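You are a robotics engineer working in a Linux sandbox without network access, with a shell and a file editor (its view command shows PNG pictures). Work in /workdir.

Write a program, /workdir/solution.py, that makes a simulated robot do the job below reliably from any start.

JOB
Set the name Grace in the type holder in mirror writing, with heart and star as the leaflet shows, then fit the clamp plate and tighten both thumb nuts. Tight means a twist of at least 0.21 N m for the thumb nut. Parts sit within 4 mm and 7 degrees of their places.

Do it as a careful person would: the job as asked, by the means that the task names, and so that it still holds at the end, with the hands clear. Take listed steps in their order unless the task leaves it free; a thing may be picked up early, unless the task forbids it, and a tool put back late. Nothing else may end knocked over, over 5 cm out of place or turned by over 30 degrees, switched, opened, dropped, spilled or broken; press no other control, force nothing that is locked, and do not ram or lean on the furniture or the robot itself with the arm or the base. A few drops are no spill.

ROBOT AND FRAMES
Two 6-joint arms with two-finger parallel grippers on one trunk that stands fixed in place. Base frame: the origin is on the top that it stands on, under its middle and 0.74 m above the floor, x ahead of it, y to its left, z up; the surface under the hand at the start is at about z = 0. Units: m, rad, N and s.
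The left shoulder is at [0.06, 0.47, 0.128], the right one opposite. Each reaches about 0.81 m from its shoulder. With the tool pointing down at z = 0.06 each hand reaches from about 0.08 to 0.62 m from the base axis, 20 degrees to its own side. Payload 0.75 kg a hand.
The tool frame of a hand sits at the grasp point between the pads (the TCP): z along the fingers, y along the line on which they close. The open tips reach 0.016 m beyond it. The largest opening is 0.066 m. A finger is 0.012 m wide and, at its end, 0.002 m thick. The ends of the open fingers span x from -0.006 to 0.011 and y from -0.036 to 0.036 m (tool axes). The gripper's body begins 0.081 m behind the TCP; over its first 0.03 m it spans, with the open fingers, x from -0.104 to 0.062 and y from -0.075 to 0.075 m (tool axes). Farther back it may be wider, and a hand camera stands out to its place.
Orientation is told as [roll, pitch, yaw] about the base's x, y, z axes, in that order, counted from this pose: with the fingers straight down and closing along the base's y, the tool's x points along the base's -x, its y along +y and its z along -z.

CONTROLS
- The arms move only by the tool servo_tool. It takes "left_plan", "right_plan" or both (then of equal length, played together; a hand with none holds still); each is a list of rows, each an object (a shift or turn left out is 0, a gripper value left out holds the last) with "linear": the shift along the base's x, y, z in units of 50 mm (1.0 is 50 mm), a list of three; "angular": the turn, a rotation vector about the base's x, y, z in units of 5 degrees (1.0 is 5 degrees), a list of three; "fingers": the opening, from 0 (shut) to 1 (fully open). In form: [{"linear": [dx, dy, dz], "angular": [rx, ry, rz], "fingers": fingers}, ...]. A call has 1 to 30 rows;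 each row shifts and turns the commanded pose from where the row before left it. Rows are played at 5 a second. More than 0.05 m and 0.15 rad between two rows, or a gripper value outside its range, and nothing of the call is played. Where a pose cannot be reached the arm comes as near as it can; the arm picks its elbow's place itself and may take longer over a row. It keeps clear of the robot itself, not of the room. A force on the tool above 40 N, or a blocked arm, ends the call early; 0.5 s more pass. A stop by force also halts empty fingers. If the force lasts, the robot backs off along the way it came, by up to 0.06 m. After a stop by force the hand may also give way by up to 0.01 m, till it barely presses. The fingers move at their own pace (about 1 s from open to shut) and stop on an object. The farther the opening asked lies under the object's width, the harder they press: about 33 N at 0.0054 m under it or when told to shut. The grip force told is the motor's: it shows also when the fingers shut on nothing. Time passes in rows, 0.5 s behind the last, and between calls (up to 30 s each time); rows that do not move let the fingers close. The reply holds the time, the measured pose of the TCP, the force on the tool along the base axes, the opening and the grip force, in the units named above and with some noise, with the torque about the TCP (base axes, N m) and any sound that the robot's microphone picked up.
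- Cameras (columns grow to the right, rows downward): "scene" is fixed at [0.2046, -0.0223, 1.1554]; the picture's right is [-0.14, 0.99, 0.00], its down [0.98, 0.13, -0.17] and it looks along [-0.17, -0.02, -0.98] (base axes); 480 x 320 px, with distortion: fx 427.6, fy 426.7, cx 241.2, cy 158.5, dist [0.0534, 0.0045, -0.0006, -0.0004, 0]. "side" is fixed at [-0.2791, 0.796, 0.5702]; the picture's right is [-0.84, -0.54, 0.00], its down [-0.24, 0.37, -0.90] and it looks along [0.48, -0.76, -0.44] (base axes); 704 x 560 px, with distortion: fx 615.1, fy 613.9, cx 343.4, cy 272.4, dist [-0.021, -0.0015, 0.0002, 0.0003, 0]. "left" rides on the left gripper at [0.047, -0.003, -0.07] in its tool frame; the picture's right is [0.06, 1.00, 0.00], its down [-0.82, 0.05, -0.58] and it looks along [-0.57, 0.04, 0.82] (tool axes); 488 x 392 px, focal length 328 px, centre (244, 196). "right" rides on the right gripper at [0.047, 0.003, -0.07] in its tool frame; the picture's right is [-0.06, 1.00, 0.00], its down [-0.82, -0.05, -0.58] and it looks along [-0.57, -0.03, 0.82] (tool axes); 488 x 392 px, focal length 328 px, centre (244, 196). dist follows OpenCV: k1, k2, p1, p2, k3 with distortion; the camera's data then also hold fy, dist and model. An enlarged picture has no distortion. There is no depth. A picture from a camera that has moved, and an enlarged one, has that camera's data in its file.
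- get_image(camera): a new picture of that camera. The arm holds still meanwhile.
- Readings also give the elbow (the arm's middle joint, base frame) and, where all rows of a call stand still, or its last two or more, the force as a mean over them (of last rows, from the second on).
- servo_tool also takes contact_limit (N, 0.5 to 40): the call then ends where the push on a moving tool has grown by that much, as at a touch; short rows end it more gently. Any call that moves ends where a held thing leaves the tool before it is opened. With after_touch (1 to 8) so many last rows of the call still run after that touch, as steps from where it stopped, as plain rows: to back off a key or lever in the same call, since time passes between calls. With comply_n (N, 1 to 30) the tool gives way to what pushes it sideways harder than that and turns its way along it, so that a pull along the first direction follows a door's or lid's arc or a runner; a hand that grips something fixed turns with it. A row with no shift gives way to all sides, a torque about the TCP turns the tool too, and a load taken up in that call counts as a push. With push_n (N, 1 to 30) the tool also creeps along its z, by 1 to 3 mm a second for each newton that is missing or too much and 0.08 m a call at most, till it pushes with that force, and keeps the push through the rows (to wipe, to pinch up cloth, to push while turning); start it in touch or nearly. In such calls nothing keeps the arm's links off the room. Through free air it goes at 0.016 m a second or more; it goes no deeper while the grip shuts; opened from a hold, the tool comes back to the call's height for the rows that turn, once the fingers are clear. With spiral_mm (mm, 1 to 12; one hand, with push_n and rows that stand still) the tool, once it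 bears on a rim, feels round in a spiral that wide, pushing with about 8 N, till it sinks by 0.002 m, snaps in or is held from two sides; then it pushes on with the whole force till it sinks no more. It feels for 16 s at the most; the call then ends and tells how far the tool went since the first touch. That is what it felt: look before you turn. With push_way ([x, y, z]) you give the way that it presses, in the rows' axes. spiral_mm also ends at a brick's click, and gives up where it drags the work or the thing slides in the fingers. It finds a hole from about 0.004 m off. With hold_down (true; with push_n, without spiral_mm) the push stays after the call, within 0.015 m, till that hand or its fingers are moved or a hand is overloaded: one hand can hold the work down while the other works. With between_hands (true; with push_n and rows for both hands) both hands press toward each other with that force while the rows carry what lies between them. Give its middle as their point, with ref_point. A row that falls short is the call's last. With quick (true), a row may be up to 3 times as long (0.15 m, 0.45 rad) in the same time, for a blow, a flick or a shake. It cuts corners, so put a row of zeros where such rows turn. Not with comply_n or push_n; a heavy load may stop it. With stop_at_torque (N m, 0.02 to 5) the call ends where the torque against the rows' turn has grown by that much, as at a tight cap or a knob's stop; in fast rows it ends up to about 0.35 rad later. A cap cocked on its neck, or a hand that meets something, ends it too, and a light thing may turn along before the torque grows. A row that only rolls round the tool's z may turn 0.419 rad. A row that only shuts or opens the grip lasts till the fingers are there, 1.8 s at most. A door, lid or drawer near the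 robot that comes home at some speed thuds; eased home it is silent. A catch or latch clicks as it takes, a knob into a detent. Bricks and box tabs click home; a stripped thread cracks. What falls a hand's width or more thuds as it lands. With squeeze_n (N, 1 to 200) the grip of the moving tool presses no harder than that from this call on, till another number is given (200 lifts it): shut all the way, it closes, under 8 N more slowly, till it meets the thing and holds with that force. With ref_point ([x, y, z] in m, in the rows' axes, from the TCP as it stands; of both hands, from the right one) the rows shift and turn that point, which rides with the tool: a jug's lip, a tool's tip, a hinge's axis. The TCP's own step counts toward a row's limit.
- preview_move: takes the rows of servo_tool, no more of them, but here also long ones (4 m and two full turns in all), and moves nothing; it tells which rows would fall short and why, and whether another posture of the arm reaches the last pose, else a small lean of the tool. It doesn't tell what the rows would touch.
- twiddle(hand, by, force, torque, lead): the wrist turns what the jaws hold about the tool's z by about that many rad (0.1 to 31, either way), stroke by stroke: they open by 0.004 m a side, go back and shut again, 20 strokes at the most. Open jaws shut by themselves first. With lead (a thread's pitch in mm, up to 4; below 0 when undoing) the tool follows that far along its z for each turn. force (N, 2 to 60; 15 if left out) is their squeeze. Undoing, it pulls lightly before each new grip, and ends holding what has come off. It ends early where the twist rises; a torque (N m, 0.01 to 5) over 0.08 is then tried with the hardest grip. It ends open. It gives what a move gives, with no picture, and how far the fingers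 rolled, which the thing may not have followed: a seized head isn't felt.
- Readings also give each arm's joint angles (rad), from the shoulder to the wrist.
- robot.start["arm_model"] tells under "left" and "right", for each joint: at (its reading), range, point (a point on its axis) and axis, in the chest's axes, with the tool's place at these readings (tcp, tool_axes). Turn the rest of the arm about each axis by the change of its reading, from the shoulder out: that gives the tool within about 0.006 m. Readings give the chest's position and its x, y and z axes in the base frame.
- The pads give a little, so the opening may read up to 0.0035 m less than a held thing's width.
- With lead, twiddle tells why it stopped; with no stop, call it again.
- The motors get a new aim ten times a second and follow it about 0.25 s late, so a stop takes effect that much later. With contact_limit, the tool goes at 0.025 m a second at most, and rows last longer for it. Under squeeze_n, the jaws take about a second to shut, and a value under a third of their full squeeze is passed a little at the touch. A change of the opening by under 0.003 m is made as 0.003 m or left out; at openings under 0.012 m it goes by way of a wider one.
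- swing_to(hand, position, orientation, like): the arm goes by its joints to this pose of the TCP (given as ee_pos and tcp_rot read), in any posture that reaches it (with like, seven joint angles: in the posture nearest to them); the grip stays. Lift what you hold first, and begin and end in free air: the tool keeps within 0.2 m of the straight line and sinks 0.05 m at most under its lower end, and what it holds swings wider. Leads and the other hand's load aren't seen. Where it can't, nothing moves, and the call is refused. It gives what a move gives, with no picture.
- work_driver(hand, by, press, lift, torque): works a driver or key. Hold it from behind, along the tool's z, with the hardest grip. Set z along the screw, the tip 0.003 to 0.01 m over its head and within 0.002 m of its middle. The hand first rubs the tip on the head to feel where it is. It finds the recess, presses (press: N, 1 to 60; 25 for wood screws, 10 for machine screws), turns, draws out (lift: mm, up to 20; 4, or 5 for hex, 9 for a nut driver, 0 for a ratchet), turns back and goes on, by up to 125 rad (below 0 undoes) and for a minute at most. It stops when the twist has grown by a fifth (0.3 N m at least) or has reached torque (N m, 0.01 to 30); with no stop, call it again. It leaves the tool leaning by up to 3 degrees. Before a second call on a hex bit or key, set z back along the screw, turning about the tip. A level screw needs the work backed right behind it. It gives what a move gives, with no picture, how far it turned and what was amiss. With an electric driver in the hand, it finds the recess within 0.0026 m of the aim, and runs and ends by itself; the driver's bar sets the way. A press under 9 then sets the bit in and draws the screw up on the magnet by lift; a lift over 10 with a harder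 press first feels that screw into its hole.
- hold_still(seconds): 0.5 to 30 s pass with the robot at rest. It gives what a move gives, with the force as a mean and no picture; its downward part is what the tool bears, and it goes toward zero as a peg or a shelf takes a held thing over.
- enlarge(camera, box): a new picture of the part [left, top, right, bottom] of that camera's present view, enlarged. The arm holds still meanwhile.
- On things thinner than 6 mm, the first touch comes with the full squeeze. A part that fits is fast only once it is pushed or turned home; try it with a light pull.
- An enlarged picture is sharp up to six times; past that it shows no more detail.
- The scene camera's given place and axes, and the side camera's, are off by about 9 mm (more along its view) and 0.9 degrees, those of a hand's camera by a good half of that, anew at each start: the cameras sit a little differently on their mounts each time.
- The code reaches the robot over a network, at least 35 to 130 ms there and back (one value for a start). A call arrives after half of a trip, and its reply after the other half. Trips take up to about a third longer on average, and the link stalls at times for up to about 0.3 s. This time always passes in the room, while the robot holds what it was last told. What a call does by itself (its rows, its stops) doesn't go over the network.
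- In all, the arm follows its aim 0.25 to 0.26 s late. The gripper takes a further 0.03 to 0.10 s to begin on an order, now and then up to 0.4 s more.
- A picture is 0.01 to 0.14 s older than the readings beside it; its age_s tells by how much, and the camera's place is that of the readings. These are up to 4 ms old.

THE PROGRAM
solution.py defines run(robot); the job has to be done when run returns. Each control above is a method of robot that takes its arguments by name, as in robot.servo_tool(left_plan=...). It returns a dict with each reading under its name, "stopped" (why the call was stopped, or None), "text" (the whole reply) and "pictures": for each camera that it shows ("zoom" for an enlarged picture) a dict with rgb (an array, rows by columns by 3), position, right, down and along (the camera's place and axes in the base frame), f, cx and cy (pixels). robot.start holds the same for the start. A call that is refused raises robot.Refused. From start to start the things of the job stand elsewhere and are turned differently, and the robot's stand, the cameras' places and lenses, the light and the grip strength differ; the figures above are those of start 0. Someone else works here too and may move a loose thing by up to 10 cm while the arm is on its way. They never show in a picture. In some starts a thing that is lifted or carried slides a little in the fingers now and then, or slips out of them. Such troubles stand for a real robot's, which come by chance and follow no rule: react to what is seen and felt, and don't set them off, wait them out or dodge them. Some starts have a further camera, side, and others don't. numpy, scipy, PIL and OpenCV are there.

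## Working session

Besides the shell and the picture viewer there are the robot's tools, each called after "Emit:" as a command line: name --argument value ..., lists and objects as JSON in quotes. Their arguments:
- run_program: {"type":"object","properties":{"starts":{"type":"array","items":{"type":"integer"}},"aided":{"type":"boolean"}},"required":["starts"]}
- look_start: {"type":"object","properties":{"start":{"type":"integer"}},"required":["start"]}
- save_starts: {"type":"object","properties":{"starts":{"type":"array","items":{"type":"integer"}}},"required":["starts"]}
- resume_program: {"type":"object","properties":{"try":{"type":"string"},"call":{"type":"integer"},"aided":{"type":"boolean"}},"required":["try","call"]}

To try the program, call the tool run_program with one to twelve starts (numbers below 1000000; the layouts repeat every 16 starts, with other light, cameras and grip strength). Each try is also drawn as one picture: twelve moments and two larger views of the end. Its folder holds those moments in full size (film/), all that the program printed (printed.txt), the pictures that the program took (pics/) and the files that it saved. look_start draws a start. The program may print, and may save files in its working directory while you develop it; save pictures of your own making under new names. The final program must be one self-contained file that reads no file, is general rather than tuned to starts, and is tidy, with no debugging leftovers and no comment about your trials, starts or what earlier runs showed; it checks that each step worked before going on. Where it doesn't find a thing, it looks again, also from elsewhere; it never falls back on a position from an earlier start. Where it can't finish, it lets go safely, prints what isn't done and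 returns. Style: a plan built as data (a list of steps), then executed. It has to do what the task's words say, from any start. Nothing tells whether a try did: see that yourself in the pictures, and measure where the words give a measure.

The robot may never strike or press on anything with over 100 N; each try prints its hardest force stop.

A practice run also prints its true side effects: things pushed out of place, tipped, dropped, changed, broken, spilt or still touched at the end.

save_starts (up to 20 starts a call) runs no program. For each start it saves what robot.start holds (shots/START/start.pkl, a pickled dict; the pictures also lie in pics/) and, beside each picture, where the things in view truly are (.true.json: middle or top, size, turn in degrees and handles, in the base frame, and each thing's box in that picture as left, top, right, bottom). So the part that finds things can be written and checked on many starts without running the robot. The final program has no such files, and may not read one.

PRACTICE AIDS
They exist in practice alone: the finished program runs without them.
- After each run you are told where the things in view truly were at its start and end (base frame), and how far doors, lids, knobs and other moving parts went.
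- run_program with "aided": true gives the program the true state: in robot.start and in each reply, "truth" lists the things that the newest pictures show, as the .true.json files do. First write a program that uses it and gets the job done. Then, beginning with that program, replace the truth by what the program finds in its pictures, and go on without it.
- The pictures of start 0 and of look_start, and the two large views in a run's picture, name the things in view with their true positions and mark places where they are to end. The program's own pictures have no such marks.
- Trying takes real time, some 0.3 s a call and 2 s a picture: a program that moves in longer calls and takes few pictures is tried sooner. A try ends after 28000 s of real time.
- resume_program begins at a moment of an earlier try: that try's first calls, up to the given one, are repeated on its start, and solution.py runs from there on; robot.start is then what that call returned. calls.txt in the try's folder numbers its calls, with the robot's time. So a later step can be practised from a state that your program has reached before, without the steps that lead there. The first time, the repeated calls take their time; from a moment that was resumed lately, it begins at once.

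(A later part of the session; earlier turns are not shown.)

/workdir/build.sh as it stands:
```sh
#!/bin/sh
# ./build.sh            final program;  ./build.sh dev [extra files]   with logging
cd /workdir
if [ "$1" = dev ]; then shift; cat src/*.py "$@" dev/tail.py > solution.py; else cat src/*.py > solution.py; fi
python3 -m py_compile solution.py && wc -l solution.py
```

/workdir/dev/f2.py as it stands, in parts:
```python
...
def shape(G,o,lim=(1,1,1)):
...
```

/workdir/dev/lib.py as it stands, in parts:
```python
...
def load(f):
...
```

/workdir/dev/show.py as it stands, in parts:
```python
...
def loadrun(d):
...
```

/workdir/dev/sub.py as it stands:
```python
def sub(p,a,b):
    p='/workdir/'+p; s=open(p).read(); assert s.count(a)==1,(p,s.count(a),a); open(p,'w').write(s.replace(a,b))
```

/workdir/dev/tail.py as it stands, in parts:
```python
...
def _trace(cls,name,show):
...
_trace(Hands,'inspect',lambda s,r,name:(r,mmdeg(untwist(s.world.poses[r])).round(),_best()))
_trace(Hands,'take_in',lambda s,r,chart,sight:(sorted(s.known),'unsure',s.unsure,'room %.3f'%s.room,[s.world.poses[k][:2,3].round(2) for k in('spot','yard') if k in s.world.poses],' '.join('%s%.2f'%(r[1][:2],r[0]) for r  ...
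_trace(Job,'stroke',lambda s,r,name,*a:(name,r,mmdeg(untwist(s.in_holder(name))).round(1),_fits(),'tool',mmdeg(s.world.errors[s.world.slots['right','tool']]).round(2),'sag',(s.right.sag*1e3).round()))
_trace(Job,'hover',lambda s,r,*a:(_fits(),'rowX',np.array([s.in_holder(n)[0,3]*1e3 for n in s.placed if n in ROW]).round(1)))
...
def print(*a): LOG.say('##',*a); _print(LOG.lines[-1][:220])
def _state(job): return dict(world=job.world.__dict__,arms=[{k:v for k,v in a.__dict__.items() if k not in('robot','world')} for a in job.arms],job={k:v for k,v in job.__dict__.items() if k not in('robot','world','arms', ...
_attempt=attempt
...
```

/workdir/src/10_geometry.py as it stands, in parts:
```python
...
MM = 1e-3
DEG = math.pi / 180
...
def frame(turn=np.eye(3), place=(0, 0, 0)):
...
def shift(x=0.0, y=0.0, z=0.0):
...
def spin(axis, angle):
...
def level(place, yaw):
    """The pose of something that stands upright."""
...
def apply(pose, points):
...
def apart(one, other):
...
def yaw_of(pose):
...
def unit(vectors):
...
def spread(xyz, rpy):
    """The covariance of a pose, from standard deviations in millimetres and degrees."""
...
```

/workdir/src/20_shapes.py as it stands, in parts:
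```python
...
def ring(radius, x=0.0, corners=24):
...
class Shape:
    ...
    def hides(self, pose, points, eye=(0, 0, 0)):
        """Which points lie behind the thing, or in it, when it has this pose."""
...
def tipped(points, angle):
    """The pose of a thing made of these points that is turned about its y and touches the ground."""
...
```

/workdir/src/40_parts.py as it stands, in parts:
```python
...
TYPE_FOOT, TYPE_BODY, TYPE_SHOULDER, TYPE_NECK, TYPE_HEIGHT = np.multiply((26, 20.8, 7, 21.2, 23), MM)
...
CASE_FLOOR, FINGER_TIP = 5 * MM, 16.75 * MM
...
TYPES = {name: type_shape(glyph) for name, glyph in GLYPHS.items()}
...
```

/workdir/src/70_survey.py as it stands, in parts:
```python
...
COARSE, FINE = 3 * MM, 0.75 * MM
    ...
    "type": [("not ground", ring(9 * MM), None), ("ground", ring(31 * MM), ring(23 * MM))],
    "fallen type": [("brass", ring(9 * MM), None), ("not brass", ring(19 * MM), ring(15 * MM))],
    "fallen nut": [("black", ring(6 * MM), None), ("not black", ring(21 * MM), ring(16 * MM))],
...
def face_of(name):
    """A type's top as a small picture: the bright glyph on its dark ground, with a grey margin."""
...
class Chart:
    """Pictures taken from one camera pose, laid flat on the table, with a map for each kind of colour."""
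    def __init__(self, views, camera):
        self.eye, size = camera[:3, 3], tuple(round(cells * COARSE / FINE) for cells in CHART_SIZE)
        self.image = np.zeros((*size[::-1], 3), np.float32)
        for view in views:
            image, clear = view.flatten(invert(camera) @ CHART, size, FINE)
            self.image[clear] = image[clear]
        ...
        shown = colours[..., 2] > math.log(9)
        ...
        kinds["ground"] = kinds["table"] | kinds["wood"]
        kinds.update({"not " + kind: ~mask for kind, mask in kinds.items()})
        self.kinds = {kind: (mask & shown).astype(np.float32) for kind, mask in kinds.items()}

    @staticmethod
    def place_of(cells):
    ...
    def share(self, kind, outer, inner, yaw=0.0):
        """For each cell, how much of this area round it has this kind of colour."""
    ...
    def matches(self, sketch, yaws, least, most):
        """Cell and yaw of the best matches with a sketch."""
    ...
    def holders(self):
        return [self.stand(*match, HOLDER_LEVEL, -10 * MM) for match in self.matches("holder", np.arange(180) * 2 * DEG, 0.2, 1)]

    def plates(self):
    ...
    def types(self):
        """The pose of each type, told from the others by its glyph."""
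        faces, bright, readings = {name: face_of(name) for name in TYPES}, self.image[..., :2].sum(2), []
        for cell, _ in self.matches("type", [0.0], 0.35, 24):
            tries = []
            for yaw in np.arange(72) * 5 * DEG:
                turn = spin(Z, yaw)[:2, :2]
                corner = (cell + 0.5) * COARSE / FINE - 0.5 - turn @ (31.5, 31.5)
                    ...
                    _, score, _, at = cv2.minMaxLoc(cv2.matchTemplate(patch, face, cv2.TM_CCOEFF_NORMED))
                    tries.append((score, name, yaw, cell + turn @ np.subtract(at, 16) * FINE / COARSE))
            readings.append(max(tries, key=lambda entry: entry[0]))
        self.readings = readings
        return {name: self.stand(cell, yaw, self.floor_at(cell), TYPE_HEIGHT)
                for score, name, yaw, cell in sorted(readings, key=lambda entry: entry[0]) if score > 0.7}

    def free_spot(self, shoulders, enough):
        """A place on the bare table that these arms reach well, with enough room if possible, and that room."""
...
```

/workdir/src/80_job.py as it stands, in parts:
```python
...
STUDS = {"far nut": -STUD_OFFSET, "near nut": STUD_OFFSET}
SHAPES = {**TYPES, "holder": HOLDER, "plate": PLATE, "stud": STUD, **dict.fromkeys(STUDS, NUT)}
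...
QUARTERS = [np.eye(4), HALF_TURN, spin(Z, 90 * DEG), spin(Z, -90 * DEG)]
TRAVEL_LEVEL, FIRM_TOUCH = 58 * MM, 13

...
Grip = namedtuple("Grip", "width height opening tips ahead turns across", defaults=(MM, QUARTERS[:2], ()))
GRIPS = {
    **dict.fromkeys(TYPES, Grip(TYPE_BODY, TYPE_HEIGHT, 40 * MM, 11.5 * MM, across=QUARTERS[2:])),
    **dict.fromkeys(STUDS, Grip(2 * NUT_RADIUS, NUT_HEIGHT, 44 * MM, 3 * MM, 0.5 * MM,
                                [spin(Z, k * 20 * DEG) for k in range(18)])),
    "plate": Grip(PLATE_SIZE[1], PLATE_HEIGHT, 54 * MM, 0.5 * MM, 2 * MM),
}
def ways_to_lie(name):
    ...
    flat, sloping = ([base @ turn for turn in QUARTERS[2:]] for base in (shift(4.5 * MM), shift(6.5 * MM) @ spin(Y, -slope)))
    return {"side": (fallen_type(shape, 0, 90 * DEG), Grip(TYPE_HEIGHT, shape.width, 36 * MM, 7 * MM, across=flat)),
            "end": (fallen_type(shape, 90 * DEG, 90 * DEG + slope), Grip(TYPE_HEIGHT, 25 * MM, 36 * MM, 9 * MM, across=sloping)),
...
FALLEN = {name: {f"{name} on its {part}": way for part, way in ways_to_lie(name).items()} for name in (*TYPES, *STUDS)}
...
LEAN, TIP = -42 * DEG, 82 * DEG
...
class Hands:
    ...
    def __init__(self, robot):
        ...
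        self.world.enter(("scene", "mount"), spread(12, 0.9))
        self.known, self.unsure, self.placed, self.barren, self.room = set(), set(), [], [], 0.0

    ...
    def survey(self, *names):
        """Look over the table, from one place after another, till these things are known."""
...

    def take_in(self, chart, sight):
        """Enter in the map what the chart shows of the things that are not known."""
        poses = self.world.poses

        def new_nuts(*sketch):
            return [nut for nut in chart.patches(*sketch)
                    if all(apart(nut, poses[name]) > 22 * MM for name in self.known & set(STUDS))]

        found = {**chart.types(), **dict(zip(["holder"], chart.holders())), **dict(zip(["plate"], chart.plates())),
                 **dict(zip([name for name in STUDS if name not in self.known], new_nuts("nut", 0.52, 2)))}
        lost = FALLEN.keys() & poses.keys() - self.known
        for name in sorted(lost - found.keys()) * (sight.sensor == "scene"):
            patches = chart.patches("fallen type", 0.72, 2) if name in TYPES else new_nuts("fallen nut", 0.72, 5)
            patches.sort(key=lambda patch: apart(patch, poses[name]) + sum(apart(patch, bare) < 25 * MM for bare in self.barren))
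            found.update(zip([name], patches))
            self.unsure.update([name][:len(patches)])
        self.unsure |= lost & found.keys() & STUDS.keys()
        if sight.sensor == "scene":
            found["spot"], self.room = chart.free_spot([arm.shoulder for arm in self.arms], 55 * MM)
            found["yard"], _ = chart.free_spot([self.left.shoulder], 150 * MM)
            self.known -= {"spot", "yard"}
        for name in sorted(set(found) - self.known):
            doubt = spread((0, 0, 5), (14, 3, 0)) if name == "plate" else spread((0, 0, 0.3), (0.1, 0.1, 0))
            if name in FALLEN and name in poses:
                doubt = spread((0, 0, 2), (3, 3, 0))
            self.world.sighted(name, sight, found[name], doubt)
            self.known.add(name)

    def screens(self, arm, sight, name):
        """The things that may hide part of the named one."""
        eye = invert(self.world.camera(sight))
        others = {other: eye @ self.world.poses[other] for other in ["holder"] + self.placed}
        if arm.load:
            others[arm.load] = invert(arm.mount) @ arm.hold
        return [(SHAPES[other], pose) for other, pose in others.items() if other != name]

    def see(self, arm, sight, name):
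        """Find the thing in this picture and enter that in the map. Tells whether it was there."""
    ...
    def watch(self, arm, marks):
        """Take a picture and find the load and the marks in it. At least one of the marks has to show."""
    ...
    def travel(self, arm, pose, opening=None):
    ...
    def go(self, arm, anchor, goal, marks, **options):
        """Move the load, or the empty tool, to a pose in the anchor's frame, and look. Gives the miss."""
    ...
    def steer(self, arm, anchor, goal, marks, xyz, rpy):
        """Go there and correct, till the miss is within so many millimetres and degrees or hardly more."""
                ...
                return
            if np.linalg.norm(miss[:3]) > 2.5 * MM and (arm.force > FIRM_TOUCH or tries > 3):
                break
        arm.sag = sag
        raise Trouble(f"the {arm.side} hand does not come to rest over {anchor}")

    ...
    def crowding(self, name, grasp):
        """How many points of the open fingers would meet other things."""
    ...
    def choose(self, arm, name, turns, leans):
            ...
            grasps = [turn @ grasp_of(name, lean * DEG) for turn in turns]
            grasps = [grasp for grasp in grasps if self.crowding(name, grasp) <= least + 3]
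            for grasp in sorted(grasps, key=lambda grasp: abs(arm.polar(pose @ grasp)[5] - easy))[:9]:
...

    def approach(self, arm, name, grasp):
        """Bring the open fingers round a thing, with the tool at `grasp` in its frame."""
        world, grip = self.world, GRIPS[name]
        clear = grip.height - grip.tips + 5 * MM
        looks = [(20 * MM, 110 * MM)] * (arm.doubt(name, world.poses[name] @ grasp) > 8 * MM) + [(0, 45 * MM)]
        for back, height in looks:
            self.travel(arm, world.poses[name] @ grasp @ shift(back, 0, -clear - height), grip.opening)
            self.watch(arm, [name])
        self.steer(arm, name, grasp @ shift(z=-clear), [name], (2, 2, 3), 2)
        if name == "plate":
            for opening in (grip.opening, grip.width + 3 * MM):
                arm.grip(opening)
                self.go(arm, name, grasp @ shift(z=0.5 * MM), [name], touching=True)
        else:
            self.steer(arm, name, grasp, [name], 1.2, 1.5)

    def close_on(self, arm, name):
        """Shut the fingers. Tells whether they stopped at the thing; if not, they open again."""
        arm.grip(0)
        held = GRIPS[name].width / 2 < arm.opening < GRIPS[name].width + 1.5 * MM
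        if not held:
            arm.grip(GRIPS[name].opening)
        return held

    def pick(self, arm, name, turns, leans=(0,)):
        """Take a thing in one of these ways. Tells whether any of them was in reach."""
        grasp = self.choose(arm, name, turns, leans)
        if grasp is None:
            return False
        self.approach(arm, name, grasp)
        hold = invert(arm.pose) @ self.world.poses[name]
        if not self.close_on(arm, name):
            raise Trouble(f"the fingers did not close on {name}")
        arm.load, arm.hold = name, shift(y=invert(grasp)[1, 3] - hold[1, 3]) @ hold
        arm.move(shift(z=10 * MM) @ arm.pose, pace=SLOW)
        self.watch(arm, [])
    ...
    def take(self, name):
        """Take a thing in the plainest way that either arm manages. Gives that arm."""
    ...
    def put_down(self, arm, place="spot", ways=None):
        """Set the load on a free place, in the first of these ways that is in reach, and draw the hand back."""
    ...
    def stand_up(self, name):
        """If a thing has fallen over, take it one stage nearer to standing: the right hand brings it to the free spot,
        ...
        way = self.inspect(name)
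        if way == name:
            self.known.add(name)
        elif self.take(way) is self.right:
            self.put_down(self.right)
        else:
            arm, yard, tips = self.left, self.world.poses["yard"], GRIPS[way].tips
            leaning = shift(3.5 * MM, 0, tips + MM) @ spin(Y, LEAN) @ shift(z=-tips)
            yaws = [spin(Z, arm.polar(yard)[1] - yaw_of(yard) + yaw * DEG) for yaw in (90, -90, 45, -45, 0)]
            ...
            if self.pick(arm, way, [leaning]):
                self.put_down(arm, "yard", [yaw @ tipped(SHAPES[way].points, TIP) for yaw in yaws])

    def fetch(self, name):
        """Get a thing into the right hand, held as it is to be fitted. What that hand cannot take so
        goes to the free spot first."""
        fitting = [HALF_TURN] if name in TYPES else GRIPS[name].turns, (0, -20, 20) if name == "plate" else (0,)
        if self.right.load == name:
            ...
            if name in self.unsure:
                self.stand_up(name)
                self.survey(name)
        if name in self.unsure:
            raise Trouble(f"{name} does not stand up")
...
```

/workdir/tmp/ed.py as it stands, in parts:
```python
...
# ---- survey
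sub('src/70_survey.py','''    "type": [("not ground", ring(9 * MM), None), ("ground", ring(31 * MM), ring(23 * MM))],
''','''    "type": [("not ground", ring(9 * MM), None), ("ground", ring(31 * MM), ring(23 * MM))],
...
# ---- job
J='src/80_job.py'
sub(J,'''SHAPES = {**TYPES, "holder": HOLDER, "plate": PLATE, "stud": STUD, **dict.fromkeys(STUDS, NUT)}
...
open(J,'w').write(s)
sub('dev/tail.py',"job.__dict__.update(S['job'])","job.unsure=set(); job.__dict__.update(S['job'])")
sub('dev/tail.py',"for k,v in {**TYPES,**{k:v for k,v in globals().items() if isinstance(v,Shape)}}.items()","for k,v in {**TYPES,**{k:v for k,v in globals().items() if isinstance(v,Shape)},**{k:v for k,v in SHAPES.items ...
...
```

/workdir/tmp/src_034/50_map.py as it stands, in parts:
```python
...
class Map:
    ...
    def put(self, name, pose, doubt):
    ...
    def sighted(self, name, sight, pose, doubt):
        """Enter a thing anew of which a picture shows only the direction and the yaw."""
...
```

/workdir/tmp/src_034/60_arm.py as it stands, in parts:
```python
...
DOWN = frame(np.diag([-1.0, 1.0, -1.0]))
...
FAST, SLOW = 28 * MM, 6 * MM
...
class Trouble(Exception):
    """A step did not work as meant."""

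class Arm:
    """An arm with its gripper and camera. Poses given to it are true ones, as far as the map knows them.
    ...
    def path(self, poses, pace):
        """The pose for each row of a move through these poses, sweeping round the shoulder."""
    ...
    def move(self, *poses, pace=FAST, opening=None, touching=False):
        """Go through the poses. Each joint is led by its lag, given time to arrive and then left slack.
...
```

View /workdir/tmp/a.png

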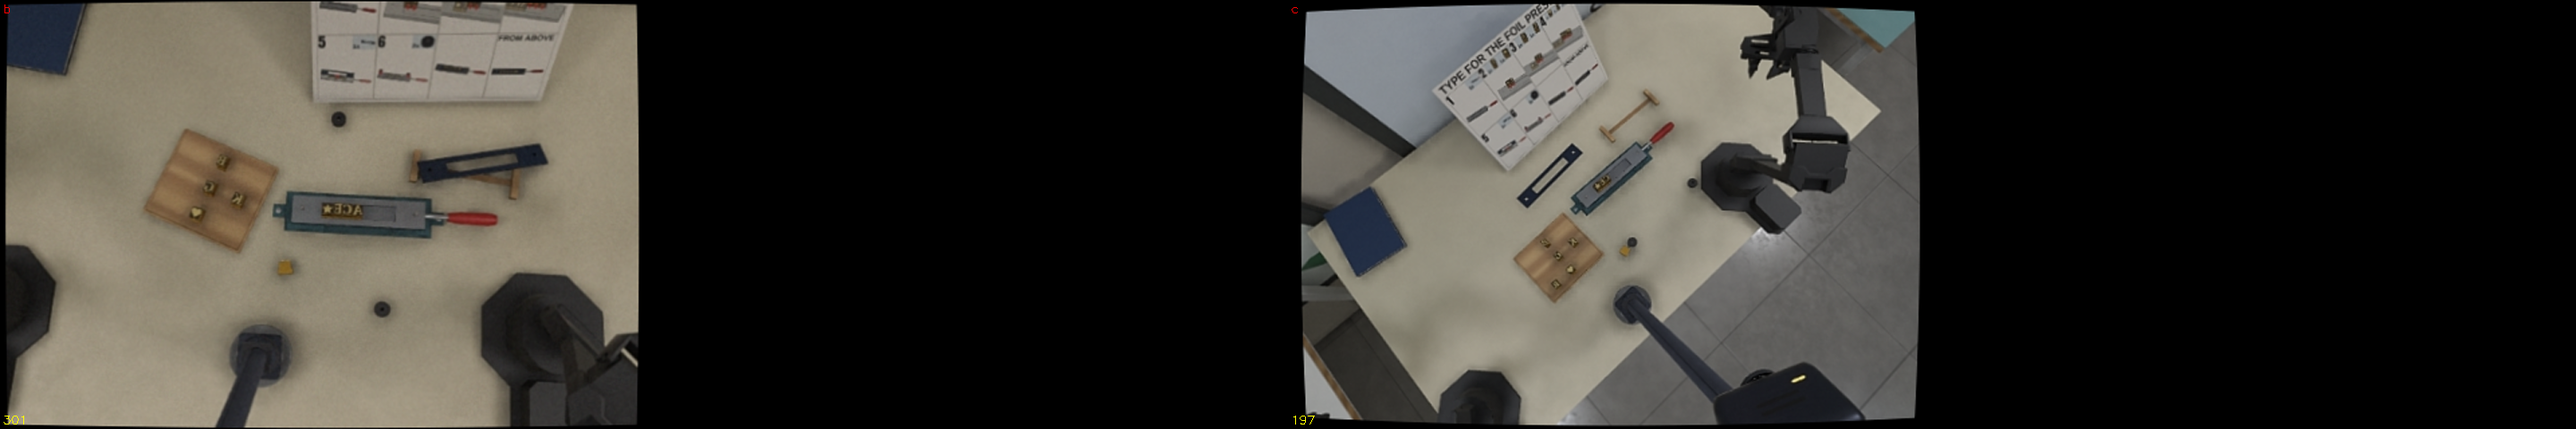

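```bash
cd /workdir && python3 - <<'E'
import sys; sys.path.insert(0,'dev')
from sub import sub
J='src/80_job.py'; S='src/70_survey.py'
s=open(J).read()
a=s.index('    def take_in(self, chart, sight):'); b=s.index('    def screens(self')
s=s[:a]+'''    def take_in(self, chart, sight):
        """Enter in the map what the chart shows of the things that are not known."""
        poses = self.world.poses
        lost = (GRIPS.keys() & poses.keys()) - self.known

        def new_nuts(*sketch):
            return [nut for nut in chart.patches(*sketch)
                    if all(apart(nut, poses[name]) > 22 * MM for name in self.known & set(STUDS))]

        found = {**chart.types(), **dict(zip(["holder"], chart.holders())), **dict(zip(["plate"], chart.plates())),
                 **dict(zip([name for name in STUDS if name not in self.known], new_nuts("nut", 0.52, 2)))}
        self.unsure |= lost & found.keys() & STUDS.keys()
        if sight.sensor == "scene":
            for name in lost & FALLEN.keys() - found.keys():
                patches = chart.patches("fallen type", 0.72, 2) if name in TYPES else new_nuts("fallen nut", 0.72, 5)
                if patches:
                    found[name] = min(patches, key=lambda patch: apart(patch, poses[name])
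                                      + sum(apart(patch, place) < 25 * MM for place in self.barren))
                    self.unsure.add(name)
            found["spot"], self.room = chart.free_spot([arm.shoulder for arm in self.arms], 55 * MM)
            found["yard"], _ = chart.free_spot([self.left.shoulder], 150 * MM)
            self.chart, self.known = chart, self.known - {"spot", "yard"}
        for name in sorted(set(found) - self.known):
            pose, doubt = found[name], spread((0, 0, 5), (14, 3, 0)) if name == "plate" else spread((0, 0, 0.3), (0.1, 0.1, 0))
            if name in lost:
                pose, doubt = self.raised(name, pose, chart.eye), 2 * doubt + spread((0, 0, 2), (3, 3, 0))
            self.world.sighted(name, sight, pose, doubt)
            self.known.add(name)

    def raised(self, name, pose, eye):
        """Where a thing is that seems to have this pose, if it lies on the holder or on the plate."""
        steps = np.outer(np.arange(40) * MM, (eye - pose[:3, 3]) / (eye - pose[:3, 3])[2])
        depths = [SHAPES[base].hides(self.world.poses[base], pose[:3, 3] + steps[1:], eye).sum()
                  for base in self.known & {"holder", "plate"} - {name}]
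        return shift(*steps[max(depths, default=0)]) @ pose

'''+s[b:]
a=s.index('    def approach(self, arm, name, grasp):'); b=s.index('    def close_on(self')
s=s[:a]+'''    def approach(self, arm, name, grasp):
        """Bring the open fingers round a thing, with the tool at `grasp` in its frame. Tells whether they had room."""
        world, grip = self.world, GRIPS[name]
        clear = grip.height - grip.tips + 5 * MM
        looks = [(20 * MM, 110 * MM)] * (arm.doubt(name, world.poses[name] @ grasp) > 8 * MM) + [(0, 45 * MM)]
        for back, height in looks:
            self.travel(arm, world.poses[name] @ grasp @ shift(back, 0, -clear - height), grip.opening)
            self.watch(arm, [name])
        if name == "plate":
            self.steer(arm, name, grasp @ shift(z=-clear), [name], (2, 2, 3), 2)
            for opening in (grip.opening, grip.width + 3 * MM):
                arm.grip(opening)
                self.go(arm, name, grasp @ shift(z=0.5 * MM), [name], touching=True)
            return True
        if self.crowding(name, grasp) > CROWDED:
            return False
        with suppress(Blocked):
            self.steer(arm, name, grasp @ shift(z=-clear), [name], (2, 2, 3), 2)
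            self.steer(arm, name, grasp, [name], 1.2, 1.5)
            return True
        return False

    def drag(self, arm, name):
        """Draw a thing toward open ground, with the shut fingers pressed on its top."""
        pose = self.world.poses[name]
        top = level(apply(pose, GRIPS[name].height * Z), yaw_of(arm.pose @ DOWN)) @ DOWN @ shift(-3 * MM, 0, -FINGER_TIP)
        arm.move(shift(z=30 * MM) @ top, pace=2 * SLOW)
        arm.grip(0)
        arm.move(shift(z=8 * MM) @ top, pace=SLOW)
        for place in (0 * Z, 25 * MM * self.chart.way_out(pose)):
            arm.move(shift(*place - 5 * MM * Z) @ top, pace=SLOW / 2, touching=True)
        arm.move(shift(z=30 * MM) @ arm.pose, pace=SLOW)
        self.known -= {name.split(" on its ")[0], name}

'''+s[b:]
open(J,'w').write(s)
sub(J,'''        self.approach(arm, name, grasp)
        hold =''','''        if not self.approach(arm, name, grasp):
            self.drag(arm, name)
            raise Trouble(f"the fingers had no room round {name}")
        hold =''')
sub(J,'''            if np.linalg.norm(miss[:3]) > 2.5 * MM and (arm.force > FIRM_TOUCH or tries > 3):
                break
        arm.sag = sag
        raise Trouble(f"the {arm.side} hand does not come to rest over {anchor}")''','''            if np.linalg.norm(miss[:3]) > 2.5 * MM and (arm.force > FIRM_TOUCH or tries > 3):
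                break
        arm.sag = sag
        raise (Blocked if miss[2] > 2.5 * MM else Trouble)(f"the {arm.side} hand does not come to rest over {anchor}")''')
sub(J,"TRAVEL_LEVEL, FIRM_TOUCH = 58 * MM, 13","TRAVEL_LEVEL, FIRM_TOUCH, CROWDED = 58 * MM, 13, 3")
sub(J,"<= least + 3]","<= max(least, CROWDED)]")
sub(J,"self.known, self.unsure, self.placed, self.barren, self.room = set(), set(), [], [], 0.0","self.known, self.unsure, self.placed, self.barren = set(), set(), [], []\n        self.chart, self.room = None, 0.0")
sub('src/60_arm.py','''class Arm:''','''class Blocked(Trouble):
    """The hand rests on something before it is down."""


class Arm:''')
sub(S,'''    def free_spot(self''','''    def way_out(self, pose):
        """The direction in which most of the open ground near a thing lies."""
        offsets = (self.places - pose[:3, 3]) * (1, 1, 0)
        ground = self.kinds["wood" if abs(pose[2, 3] - CASE_FLOOR) < 3 * MM else "table"] > 0
        return unit(offsets[ground & (np.linalg.norm(offsets, axis=2) < 55 * MM)].sum(0))

    def free_spot(self''')
sub(S,'''        for cell, _ in self.matches("type", [0.0], 0.35, 24):''','''        for cell, _ in (*self.matches("type", [0.0], 0.35, 24), *self.matches("brass", [0.0], 0.1, 16)):''')
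sub(S,'''    "fallen type":''','''    "brass": [("brass", ring(15 * MM), None)],
    "fallen type":''')
sub('dev/tail.py',"if k not in('robot','world','arms','left','right')","if k not in('robot','world','arms','left','right','chart')")
sub('dev/tail.py',"_trace(Job,'stroke'","_trace(Hands,'drag',lambda s,r,arm,name:(name,s.chart.way_out(s.world.poses[name]),[l[2].get(arm.side+'_ft_force') for l in LOG.log[-4:]]))\n_trace(Job,'stroke'")
E
cat > dev/s6.py <<'E'
from lib import *
from show import loadrun
for d in sorted(sum([glob.glob('runs/'+a+'*') for a in sys.argv[1:]],[])):
    L,N,P=loadrun(d); I=[i for i in P if L[i][0]=='enlarge' and L[i][1]['camera']=='scene']
    for g in np.split(I,np.flatnonzero(np.diff(I)>1)+1)[:2]:
        V=[load(P[i]) for i in g]; ch=Chart(V,V[0].told); t=time.time(); T=ch.types()
        b=ch.share('brass',ring(15*MM),None)
        print(d[5:],g[0],round(time.time()-t,1),' '.join('%s%.2f/%.2f'%(r[1][:2],r[0],b[int(r[3][1]),int(r[3][0])]) for r in sorted(ch.readings,key=lambda r:-r[0])[:22]))
E
python3 dev/s6.py 034_start102 034_start110 038 034_start107 033_start90
```

```text
033_start90 6 0.9 he0.95/0.08 st0.95/0.09 K0.92/0.11 G0.89/0.10 A0.89/0.12 R0.89/0.09 C0.87/0.11 B0.85/0.11 E0.85/0.10 st0.55/0.00 st0.55/0.00 st0.55/0.00 he0.52/0.00 he0.52/0.00 he0.52/0.00 he0.48/0.00 he0.48/0.00 he0.46/0.00 he0.45/0.05 he0.45/0.00 he0.43/0.07 he0.43/0.09
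033_start90 87 0.9 he0.96/0.09 K0.93/0.10 K0.93/0.10 A0.89/0.12 R0.89/0.08 C0.88/0.11 G0.87/0.10 G0.87/0.10 B0.84/0.11 E0.78/0.09 st0.55/0.00 st0.55/0.00 st0.55/0.00 he0.52/0.00 he0.52/0.00 he0.52/0.00 he0.50/0.00 he0.49/0.00 he0.45/0.00 he0.45/0.00 he0.45/0.00 he0.44/0.09
034_start102 6 1.0 he0.97/0.19 he0.97/0.19 st0.96/0.09 st0.96/0.09 K0.93/0.09 K0.93/0.11 G0.92/0.21 A0.92/0.23 R0.92/0.20 C0.91/0.15 G0.90/0.21 C0.89/0.15 A0.88/0.23 B0.88/0.19 E0.87/0.24 E0.85/0.24 B0.65/0.19 he0.63/0.00 st0.59/0.00 he0.58/0.00 E0.55/0.22 he0.54/0.00
034_start102 302 1.0 he0.97/0.18 he0.96/0.18 K0.95/0.12 K0.94/0.11 G0.89/0.22 G0.89/0.22 B0.87/0.19 B0.64/0.19 he0.61/0.00 he0.60/0.00 st0.60/0.00 he0.58/0.42 he0.58/0.00 he0.58/0.42 he0.58/0.42 he0.56/0.00 he0.56/0.09 he0.56/0.09 he0.56/0.00 he0.55/0.00 he0.54/0.00 he0.51/0.00
034_start107 6 1.1 he0.95/0.16 he0.95/0.16 st0.95/0.11 st0.94/0.11 K0.91/0.12 C0.89/0.12 G0.88/0.21 A0.88/0.24 A0.87/0.24 G0.87/0.21 R0.86/0.21 B0.82/0.17 E0.81/0.24 B0.77/0.17 B0.68/0.21 E0.63/0.24 he0.59/0.00 he0.59/0.00 he0.59/0.00 st0.58/0.00 he0.52/0.00 he0.52/0.00
034_start110 6 0.8 he0.96/0.07 st0.95/0.05 C0.94/0.10 K0.93/0.06 G0.93/0.09 R0.93/0.03 B0.92/0.09 A0.91/0.09 E0.89/0.08 st0.58/0.00 he0.58/0.00 he0.56/0.00 st0.55/0.00 st0.51/0.00 st0.49/0.00 he0.45/0.00 he0.45/0.00 st0.44/0.00 he0.44/0.02 he0.42/0.00 he0.41/0.00 he0.41/0.00
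034_start110 198 0.8 he0.96/0.06 G0.93/0.09 R0.93/0.03 B0.93/0.09 K0.92/0.06 he0.59/0.37 he0.59/0.37 he0.59/0.37 st0.58/0.00 he0.58/0.00 he0.56/0.03 st0.55/0.00 he0.55/0.00 st0.52/0.00 he0.50/0.00 st0.49/0.00 he0.46/0.00 he0.46/0.00 he0.46/0.00 st0.44/0.00 he0.42/0.00 he0.41/0.00
038_start79 12 1.2 he0.97/0.12 he0.96/0.12 K0.92/0.12 K0.91/0.12 A0.91/0.16 G0.89/0.11 G0.89/0.11 A0.89/0.16 R0.88/0.12 R0.87/0.12 B0.85/0.12 B0.83/0.12 he0.59/0.00 he0.59/0.00 he0.56/0.00 he0.56/0.00 he0.56/0.09 he0.55/0.42 he0.55/0.00 he0.54/0.42 he0.53/0.45 st0.51/0.00
038_start79 55 1.2 he0.97/0.12 he0.96/0.12 K0.92/0.12 K0.91/0.12 A0.91/0.16 G0.89/0.11 A0.89/0.16 G0.89/0.11 R0.88/0.12 R0.87/0.12 B0.85/0.12 B0.83/0.12 he0.59/0.00 he0.57/0.00 he0.57/0.00 he0.56/0.00 he0.55/0.09 he0.55/0.42 he0.53/0.46 he0.53/0.00 he0.52/0.00 he0.52/0.02
```

```bash
cd /workdir && python3 - <<'E'
import sys; sys.path.insert(0,'dev')
from sub import sub
S='src/70_survey.py'
sub(S,'''    "brass": [("brass", ring(15 * MM), None)],\n''','')
sub(S,'''        faces, bright, readings = {name: face_of(name) for name in TYPES}, self.image[..., :2].sum(2), []
        for cell, _ in (*self.matches("type", [0.0], 0.35, 24), *self.matches("brass", [0.0], 0.1, 16)):''','''        faces, bright, readings = {name: face_of(name) for name in TYPES}, self.image[..., :2].sum(2), []
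        cells = [(cell, 0.7) for cell, _ in self.matches("type", [0.0], 0.35, 24)]
        cells += [(cell + spin(Z, yaw)[:2, :2] @ offset * MM / COARSE, 0.8) for cell, yaw in self.holder
                  for offset in product(range(-110, 111, 20), (-12, 12))]
        for cell, least in cells:''')
sub(S,'''tries.append((score, name,''','''tries.append((score - least, name,''')
sub(S,"if score > 0.7}","if margin > 0}")
sub(S,"for score, name, yaw, cell in sorted(readings","for margin, name, yaw, cell in sorted(readings")
sub(S,'''for match in self.matches("holder", np.arange(180) * 2 * DEG, 0.2, 1)]''','''for match in self.holder]''')
sub(S,'''for kind, mask in kinds.items()}

    @static''','''for kind, mask in kinds.items()}
        self.holder = list(self.matches("holder", np.arange(180) * 2 * DEG, 0.2, 1))

    @static''')
sub('dev/s6.py',"sorted(ch.readings,key=lambda r:-r[0])[:22]","sorted(ch.readings[-24:],key=lambda r:-r[0])[:10]")
sub('dev/s6.py',"r[1][:2],r[0],b","r[1][:2],r[0]+.8,b")
sub('dev/tail.py',"(r[1][:2],r[0]) for","(r[1][:2],r[0]+.7) for")
E
python3 dev/s6.py 034_start102 034_start110 038 034_start107 033_start90
```

```text
033_start90 6 1.3 he0.62/0.00 he0.61/0.00 he0.58/0.00 he0.57/0.00 he0.57/0.00 he0.57/0.00 he0.56/0.00 he0.56/0.00 he0.56/0.00 he0.55/0.00
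033_start90 87 1.4 st0.94/0.05 st0.86/0.05 he0.61/0.00 he0.61/0.00 he0.58/0.00 he0.57/0.00 he0.57/0.00 he0.57/0.00 he0.56/0.00 he0.56/0.05
034_start102 6 1.4 he0.61/0.00 he0.61/0.00 he0.58/0.00 he0.56/0.00 he0.55/0.00 he0.55/0.00 he0.53/0.00 he0.53/0.00 he0.53/0.00 he0.53/0.00
034_start102 302 1.3 st0.93/0.07 A0.88/0.06 st0.86/0.07 A0.86/0.06 C0.78/0.09 st0.72/0.07 he0.61/0.00 he0.60/0.00 he0.58/0.00 he0.56/0.00
034_start107 6 1.3 he0.60/0.00 he0.60/0.00 he0.60/0.00 he0.59/0.00 he0.54/0.00 he0.54/0.00 he0.54/0.00 he0.53/0.00 he0.53/0.00 he0.53/0.00
034_start110 6 1.3 he0.61/0.00 he0.61/0.00 he0.59/0.00 he0.56/0.00 he0.54/0.00 he0.54/0.00 he0.54/0.00 he0.53/0.00 C0.53/0.00 he0.53/0.00
034_start110 198 1.3 st0.91/0.08 C0.86/0.04 E0.77/0.09 st0.75/0.08 he0.62/0.00 he0.62/0.00 he0.60/0.00 he0.56/0.00 he0.56/0.03 he0.55/0.03
038_start79 12 1.4 st0.95/0.12 st0.94/0.12 E0.78/0.12 C0.62/0.00 C0.62/0.00 he0.61/0.00 he0.60/0.00 C0.57/0.00 C0.57/0.00 he0.56/0.00
038_start79 55 1.5 st0.96/0.12 st0.94/0.12 E0.78/0.14 C0.62/0.00 C0.62/0.00 he0.62/0.00 he0.60/0.00 C0.58/0.00 C0.57/0.00 he0.56/0.00
```

```bash
cd /workdir && python3 dev/at.py 033_start79 133 left C
```

```text
1650 solution.py
resume 033_start79 133 set the type C
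```

Emit:
resume_program --try "033_start79" --call 133

```text
start 79: the program ran to its end; ended at 567 s after 324 calls; force stops 0; side effects: none; picture: runs/039_start79/film.png
truly, at the start (base frame, m): star type middle [0.181, 0.047, 0.017], turned -54.0 degrees; letter e type middle [0.159, 0.167, 0.017], turned -57.0 degrees; letter c type middle [0.265, 0.108, 0.017], turned -54.0 degrees; letter a type middle [0.201, 0.197, 0.017], turned -57.0 degrees; letter r type middle [0.117, 0.136, 0.017], turned -57.0 degrees; letter g type middle [0.191, 0.122, 0.017], turned -51.0 degrees; heart type middle [0.149, 0.092, 0.017], turned -51.0 degrees; clamp plate middle [0.371, -0.339, 0.016], turned -77.0 degrees; thumb nut middle [0.308, -0.179, 0.008], turned 97.0 degrees; thumb nut middle [0.168, -0.321, 0.008], turned 164.0 degrees; letter b type middle [0.233, 0.153, 0.017], turned -51.0 degrees; type holder middle [0.25, -0.213, 0.024], turned -90.0 degrees; letter k type middle [0.223, 0.077, 0.017], turned -54.0 degrees; type case middle [0.191, 0.122, 0.004], turned -54.0 degrees; plate rest middle [0.38, -0.262, 0.007], turned -97.0 degrees; leaflet middle [0.567, -0.14, 0.133], turned -94.0 degrees
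truly, at the end (base frame, m): star type middle [0.251, -0.096, 0.03], turned -90.0 degrees; letter e type middle [0.251, -0.113, 0.03], turned -90.0 degrees; letter c type middle [0.251, -0.129, 0.03], turned -90.0 degrees; letter a type middle [0.201, 0.197, 0.017], turned -57.0 degrees; letter r type middle [0.117, 0.136, 0.017], turned -57.0 degrees; letter g type middle [0.191, 0.122, 0.017], turned -51.0 degrees; heart type middle [0.149, 0.092, 0.017], turned -51.0 degrees; clamp plate middle [0.371, -0.339, 0.016], turned -77.0 degrees; thumb nut middle [0.308, -0.179, 0.008], turned 97.0 degrees; thumb nut middle [0.168, -0.321, 0.008], turned 164.0 degrees; type holder middle [0.25, -0.212, 0.024], turned -90.0 degrees; letter b type middle [0.233, 0.153, 0.017], turned -51.0 degrees; type case middle [0.191, 0.122, 0.004], turned -54.0 degrees; plate rest middle [0.38, -0.262, 0.007], turned -97.0 degrees; letter k type middle [0.223, 0.077, 0.017], turned -54.0 degrees; leaflet middle [0.567, -0.14, 0.133], turned -94.0 degrees
56 t232 ## set the type C: the fingers had no room round C on its side
132 t332 ## set the type C: the fingers did not close on C on its side
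324 t567 ## Done.
calls 325 time 566.9 cpu 51.8
```

```bash
cd /workdir && grep -v " go r holder" runs/039*/trace.txt | sed 's/\[.A., .*\] unsure/unsure/' | cut -c1-190 | head -60
```

```text
1 t154   ! swing_to None []
6 t160   ! swing_to None []
7 t161 STEP set the type C
31 t175   take_in unsure {'C'} room 0.049 [array([ 0.15, -0.03]), array([0.37, 0.29])] he0.96 A0.90 K0.90 R0.88 st0.85 st0.85 G0.73 E0.67 he0.63 he0.62 he0.59
36 t198   inspect C on its side [205. -28.   0.   0.   2.  81.] {'C': (0.28, 0.24, 0.33), 'side': (0.86, 0.86, 0.85), ' end': (0.65, 0.55, 0.74), 'head': (0.52, 0.56, 0.49)}
42 t214   go l C on its side [-1.   0.  38.2] miss [ 1.1 -1.7 -4.8  0.3 -0.3  0. ] F [-0.2, 0.2, 2.4] C 0.99
44 t216   go l C on its side [-1.   0.  38.2] miss [ 0.4 -0.5 -4.3  0.3 -0.2 -0.2] F [0.5, 1.8, -0.8] C 0.98
46 t217   go l C on its side [-1.   0.  38.2] miss [-0.2 -0.5 -4.1  0.3 -0.1 -0.2] F [0.4, -1.2, -0.1] C 1.00
48 t219   go l C on its side [-1.   0.  23.8] miss [-0.3 -0.6  9.4 -0.3  0.7  0. ] F [-1.9, 2.0, 10.4] C 0.98
50 t220   go l C on its side [-1.   0.  23.8] miss [-0.2 -0.7  9.3 -0.4  0.7  0.2] F [-4.0, 9.3, 13.4] C 1.00
56 t232   drag C on its side [-0.98 -0.21  0.  ] [[0.9, -1.1, -1.2], [-1.2, 3.3, 6.8], [2.0, 2.3, 6.3], [-0.6, -0.6, -0.8]]
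56 t232 ## set the type C: the fingers had no room round C on its side
84 t252   take_in unsure {'C'} room 0.040 [array([ 0.14, -0.04]), array([0.37, 0.29])] he0.96 R0.89 G0.89 A0.88 st0.85 K0.84 st0.84 B0.82 E0.68 he0.61 he0.57
89 t276   inspect C on its side [185. -35.  -1.  -1.   2.  81.] {'C': (0.28, 0.24, 0.32), 'side': (0.88, 0.91, 0.85), ' end': (0.64, 0.63, 0.64), 'head': (0.55, 0.6, 0.5)}
95 t292   go l C on its side [-1.   0.  38.2] miss [ 0.9 -1.5 -8.9  0.7 -0.3 -0.3] F [-1.3, 4.3, -0.7] C 0.99
97 t294   go l C on its side [-1.   0.  38.2] miss [ 0.7 -0.6 -2.2  0.2 -0.   0.2] F [-0.2, 0.2, -1.0] C 1.00
99 t295   go l C on its side [-1.   0.  23.8] miss [-0.9 -1.6  0.9 -0.   0.3 -0. ] F [0.4, -2.1, -0.5] C 0.98
101 t297   go l C on its side [-1.   0.  23.8] miss [ 2.5  0.1 -2.6  0.1 -0.3 -0. ] F [0.2, -0.7, -1.7] C 0.96
103 t298   go l C on its side [-1.   0.  23.8] miss [-1.1 -0.4  1.3 -0.2  0.3  0. ] F [1.1, -2.7, -1.2] C 0.98
106 t300   pick left C on its side True [  -2.5   -0.   -24.8   -1.6   -0.4 -179.7] 0.0202
119 t317   put_down left yard [-0.1, -0.8, -1.2]
124 t325   go l C on its side [-16.6   0.   31.8] miss [-1.9 -3.8  1.4 -0.3  0.2  0.5] F [0.6, -1.3, -1.6] C 0.83
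126 t326   go l C on its side [-16.6   0.   31.8] miss [-0.6 -2.3 -0.4 -0.3  0.1  0.2] F [2.1, -2.2, -0.7] C 0.74
128 t328   go l C on its side [-7.   0.  21.1] miss [-1.6 -1.3  0.5 -0.1  0.1 -0.1] F [0.3, -1.1, -0.3] C 0.67
130 t329   go l C on its side [-7.   0.  21.1] miss [-0.7 -0.4 -0.5 -0.1  0.1 -0.2] F [-0.9, 1.4, 0.3] C 0.63
132 t332 ## set the type C: the fingers did not close on C on its side
159 t347   take_in unsure {'C'} room 0.049 [array([ 0.15, -0.04]), array([0.34, 0.45])] he0.97 K0.89 G0.89 A0.89 R0.87 st0.85 st0.85 B0.81 E0.65 he0.61 he0.56
165 t372   inspect C on its side [378. 292.  -3.  -0.   0.  59.] {'C': (0.23, 0.26, 0.21), 'side': (0.93, 0.96, 0.89), ' end': (0.54, 0.43, 0.65), 'head': (0.6, 0.58, 0.61)}
170 t382   go l C on its side [-1.   0.  38.2] miss [ 1.9 -1.7 -1.6  0.1  0.1  0.1] F [1.1, 0.3, -0.7] C 0.95
172 t384   go l C on its side [-1.   0.  23.8] miss [ 0.4 -1.9 -0.8  0.1 -0.1 -0.3] F [0.1, -0.8, -0.5] C 0.91
174 t386   go l C on its side [-1.   0.  23.8] miss [ 0.1 -1.3 -0.4  0.1  0.1  0. ] F [1.3, -0.7, 0.1] C 0.94
177 t388   pick left C on its side True [  -1.3    0.   -22.8   -2.2   -0.2 -180. ] 0.0202
190 t403   put_down left yard [0.7, -1.2, 0.3]
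196 t414   go l C on its side [-16.6   0.   31.8] miss [-3.3 -3.7 -0.8 -0.5  0.6  0.4] F [2.1, -1.7, 0.1] C 0.85
198 t415   go l C on its side [-16.6   0.   31.8] miss [-1.8 -2.1 -0.5 -0.3  0.3 -0.1] F [1.4, -1.4, -0.4] C 0.79
200 t417   go l C on its side [-7.   0.  21.1] miss [-1.5 -1.7 -0.4 -0.3  0.4 -0. ] F [0.5, -0.3, -0.8] C 0.76
202 t418   go l C on its side [-7.   0.  21.1] miss [-1.  -0.9  0.3 -0.2  0.2  0.2] F [0.7, 0.1, -0.3] C 0.77
205 t421   pick left C on its side True [ -8.1   0.1 -21.1   0.   41.5  -0.2] 0.0202
213 t438   put_down left yard [1.5, -2.4, 1.1]
235 t443   take_in unsure set() room 0.049 [array([ 0.15, -0.04]), array([0.37, 0.29])] he0.96 R0.89 G0.89 K0.88 A0.88 st0.85 st0.85 B0.81 C0.69 E0.66 he0.61
258 t458   take_in unsure {'C'} room 0.049 [array([ 0.15, -0.04]), array([0.37, 0.29])] he0.96 K0.90 G0.90 R0.87 A0.87 st0.85 st0.85 B0.82 C0.66 E0.66 he0.65
264 t483   inspect C [342. 458.   0.   1.  -1. -94.] {'C': (0.86, 0.9, 0.82), 'side': (0.46, 0.42, 0.51), ' end': (0.61, 0.65, 0.57), 'head': (0.53, 0.53, 0.53)}
264 t483   pick right C False [  0.   0.   0.   0. 180.   0.] 0.0659
270 t500   go l C [ 1.   0.  44.8] miss [ 0.5  2.2  0.3  0.1  0.  -0. ] F [-1.6, -0.6, -0.8] C0.84
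272 t501   go l C [ 1.   0.  44.8] miss [-0.1  3.5  0.   0.5  0.1 -0.1] F [1.0, -0.9, -0.8] C0.84
274 t503   go l C [ 1.   0.  44.8] miss [-0.3  1.5 -0.5  0.   0.1  0.2] F [1.6, 0.4, 0.3] C0.80
276 t504   go l C [ 1.   0.  28.2] miss [-0.5  0.9 -0.6 -0.1  0.  -0.1] F [-1.0, 0.4, -0.5] C0.79
279 t507   pick left C True [ -0.    0.  -27.4  -0.1  -0.1   0.2] 0.0202
286 t524   put_down left [0.4, -0.1, -0.9]
291 t532   go r C [-1.   0.  44.8] miss [-2.8  1.3  2.3  0.1  0.1  0.1] F [-0.1, 1.3, 0.1] C0.77
293 t534   go r C [-1.   0.  44.8] miss [-1.5  0.8  0.4  0.1  0.1  0. ] F [1.1, 4.7, -0.3] C0.76
295 t536   go r C [-1.   0.  28.2] miss [-1.4  0.3  1.2  0.1 -0.  -0. ] F [0.2, -0.7, 0.1] C0.77
297 t537   go r C [-1.   0.  28.2] miss [-0.4  0.4  0.2  0.  -0.1  0. ] F [-0.5, -1.4, 0.0] C0.76
300 t540   pick right C True [ -1.5   0.  -28.5   0.3  -0.3 179.8] 0.0202
302 t543   hover C0.80 HO0.85 st0.97 E0.78 rowX [-52.5 -34.6]
308 t548   enter [-15.9   0.    0. ]
322 t561   check C [ 0.5  0.3  0.5 -0.4 -0.4 -0. ] C0.82
322 t561 STEP clear the hands
324 t567 ## Done.
```

```bash
cd /workdir && python3 - <<'E'
import pickle
L,N=pickle.load(open('runs/039_start79/log.pkl','rb'))
for i in range(129,134): print(i,L[i][0],L[i][2].get('left_gripper_width'),L[i][2].get('left_gripper_force'))
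E
python3 dev/pick.py 039 1.2 3 130 205 208
```

```text
129 servo_tool 0.0371 0.0
130 get_image None None
131 servo_tool 0.0248 33.3
132 servo_tool 0.036 0.2
133 servo_tool 0.04 0.0
```

View /workdir/tmp/a.png

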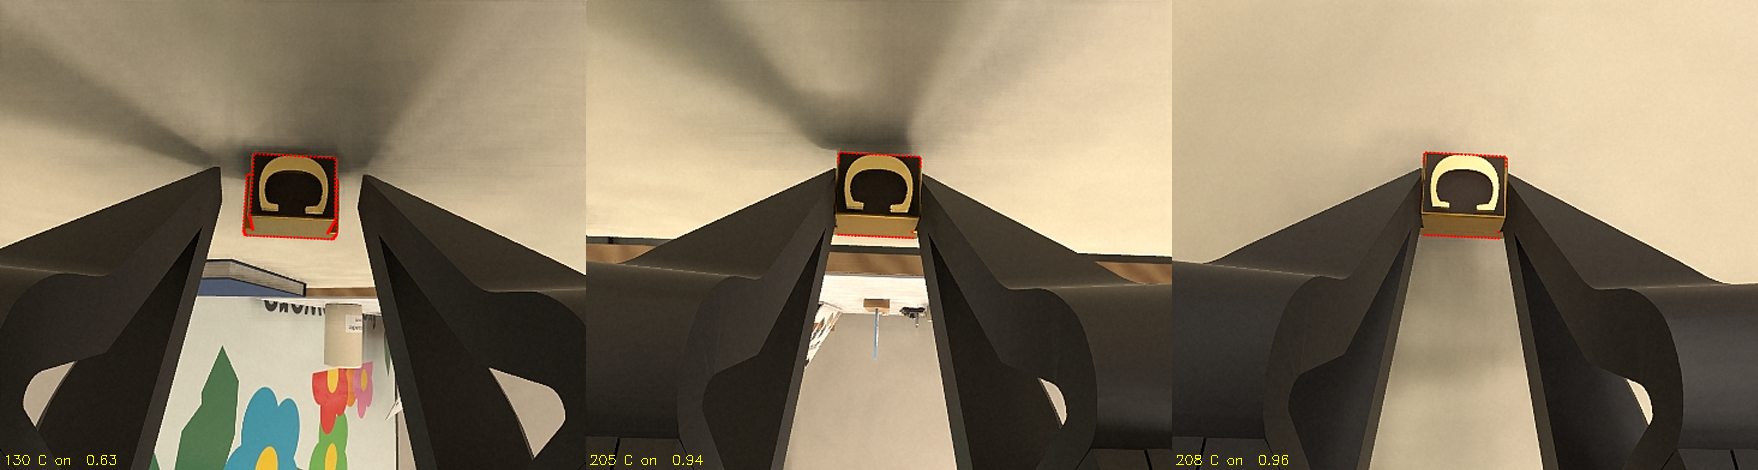

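```bash
cd /workdir && python3 - <<'E'
import sys; sys.path.insert(0,'dev')
from sub import sub
J='src/80_job.py'
sub(J,'Grip(TYPE_HEIGHT, shape.width, 36 * MM, 7 * MM, across=flat)','Grip(TYPE_FOOT, shape.width, 36 * MM, 7 * MM, across=flat)')
sub(J,'leaning = shift(3.5 * MM, 0, tips + MM)','leaning = shift(2 * MM, 0, tips + MM)')
sub(J,'''        if way == name:
            self.known.add(name)
        elif self.take(way) is self.right:''','''        if way == name:
            self.known.add(name)
            return
        if self.take(way) is self.right:''')
sub(J,'''                self.put_down(arm, "yard", [yaw @ tipped(SHAPES[way].points, TIP) for yaw in yaws])
''','''                self.put_down(arm, "yard", [yaw @ tipped(SHAPES[way].points, TIP) for yaw in yaws])
        middle = apply(self.world.poses[way] @ SHAPES[way].rest, GRIPS[name].height / 2 * Z)
        self.world.put(name, level(middle * (1, 1, 0), yaw_of(self.world.poses[way])), spread((3, 3, 1), (2, 2, 0)))
        self.known.add(name)
        self.unsure.add(name)
''')
sub(J,'''                self.stand_up(name)
                self.survey(name)
''','''                self.stand_up(name)
''')
E
python3 dev/at.py 034_start110 188 right A
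```

```text
1654 solution.py
resume 034_start110 188 set the type A
```

Emit:
resume_program --try "034_start110" --call 188

```text
start 110: the program ran to its end; ended at 473 s after 174 calls; force stops 0; side effects: none; picture: runs/040_start110/film.png
truly, at the start (base frame, m): star type middle [0.179, 0.005, 0.017], turned -88.0 degrees; letter e type middle [0.226, 0.118, 0.017], turned -91.0 degrees; letter c type middle [0.283, 0.01, 0.017], turned -88.0 degrees; letter a type middle [0.278, 0.12, 0.017], turned -91.0 degrees; letter r type middle [0.174, 0.115, 0.017], turned -91.0 degrees; letter g type middle [0.228, 0.063, 0.017], turned -85.0 degrees; heart type middle [0.176, 0.06, 0.017], turned -85.0 degrees; clamp plate middle [0.427, -0.072, 0.003], turned 95.0 degrees; thumb nut middle [0.122, -0.114, 0.008], turned -29.0 degrees; thumb nut middle [0.132, -0.359, 0.008], turned 171.0 degrees; letter b type middle [0.28, 0.065, 0.017], turned -85.0 degrees; letter k type middle [0.231, 0.008, 0.017], turned -88.0 degrees; type case middle [0.228, 0.063, 0.004], turned -88.0 degrees; type holder middle [0.3, -0.263, 0.024], turned -90.0 degrees; plate rest middle [0.41, -0.37, 0.007], turned -90.0 degrees; leaflet middle [0.627, -0.191, 0.133], turned -86.0 degrees
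truly, at the end (base frame, m): star type middle [0.301, -0.146, 0.03], turned -90.0 degrees; letter e type middle [0.301, -0.164, 0.03], turned -90.0 degrees; letter c type middle [0.301, -0.18, 0.03], turned -90.0 degrees; letter a type middle [0.301, -0.197, 0.03], turned -90.0 degrees; letter r type middle [0.174, 0.115, 0.017], turned -91.0 degrees; letter g type middle [0.228, 0.063, 0.017], turned -85.0 degrees; heart type middle [0.176, 0.06, 0.017], turned -85.0 degrees; clamp plate middle [0.427, -0.072, 0.003], turned 95.0 degrees; thumb nut middle [0.122, -0.114, 0.008], turned -29.0 degrees; thumb nut middle [0.132, -0.359, 0.008], turned 171.0 degrees; type holder middle [0.3, -0.262, 0.024], turned -90.0 degrees; plate rest middle [0.41, -0.37, 0.007], turned -90.0 degrees; type case middle [0.228, 0.063, 0.004], turned -88.0 degrees; letter b type middle [0.28, 0.065, 0.017], turned -85.0 degrees; letter k type middle [0.231, 0.008, 0.017], turned -88.0 degrees; leaflet middle [0.627, -0.191, 0.133], turned -86.0 degrees
174 t472 ## Done.
calls 175 time 472.5 cpu 21.6
```

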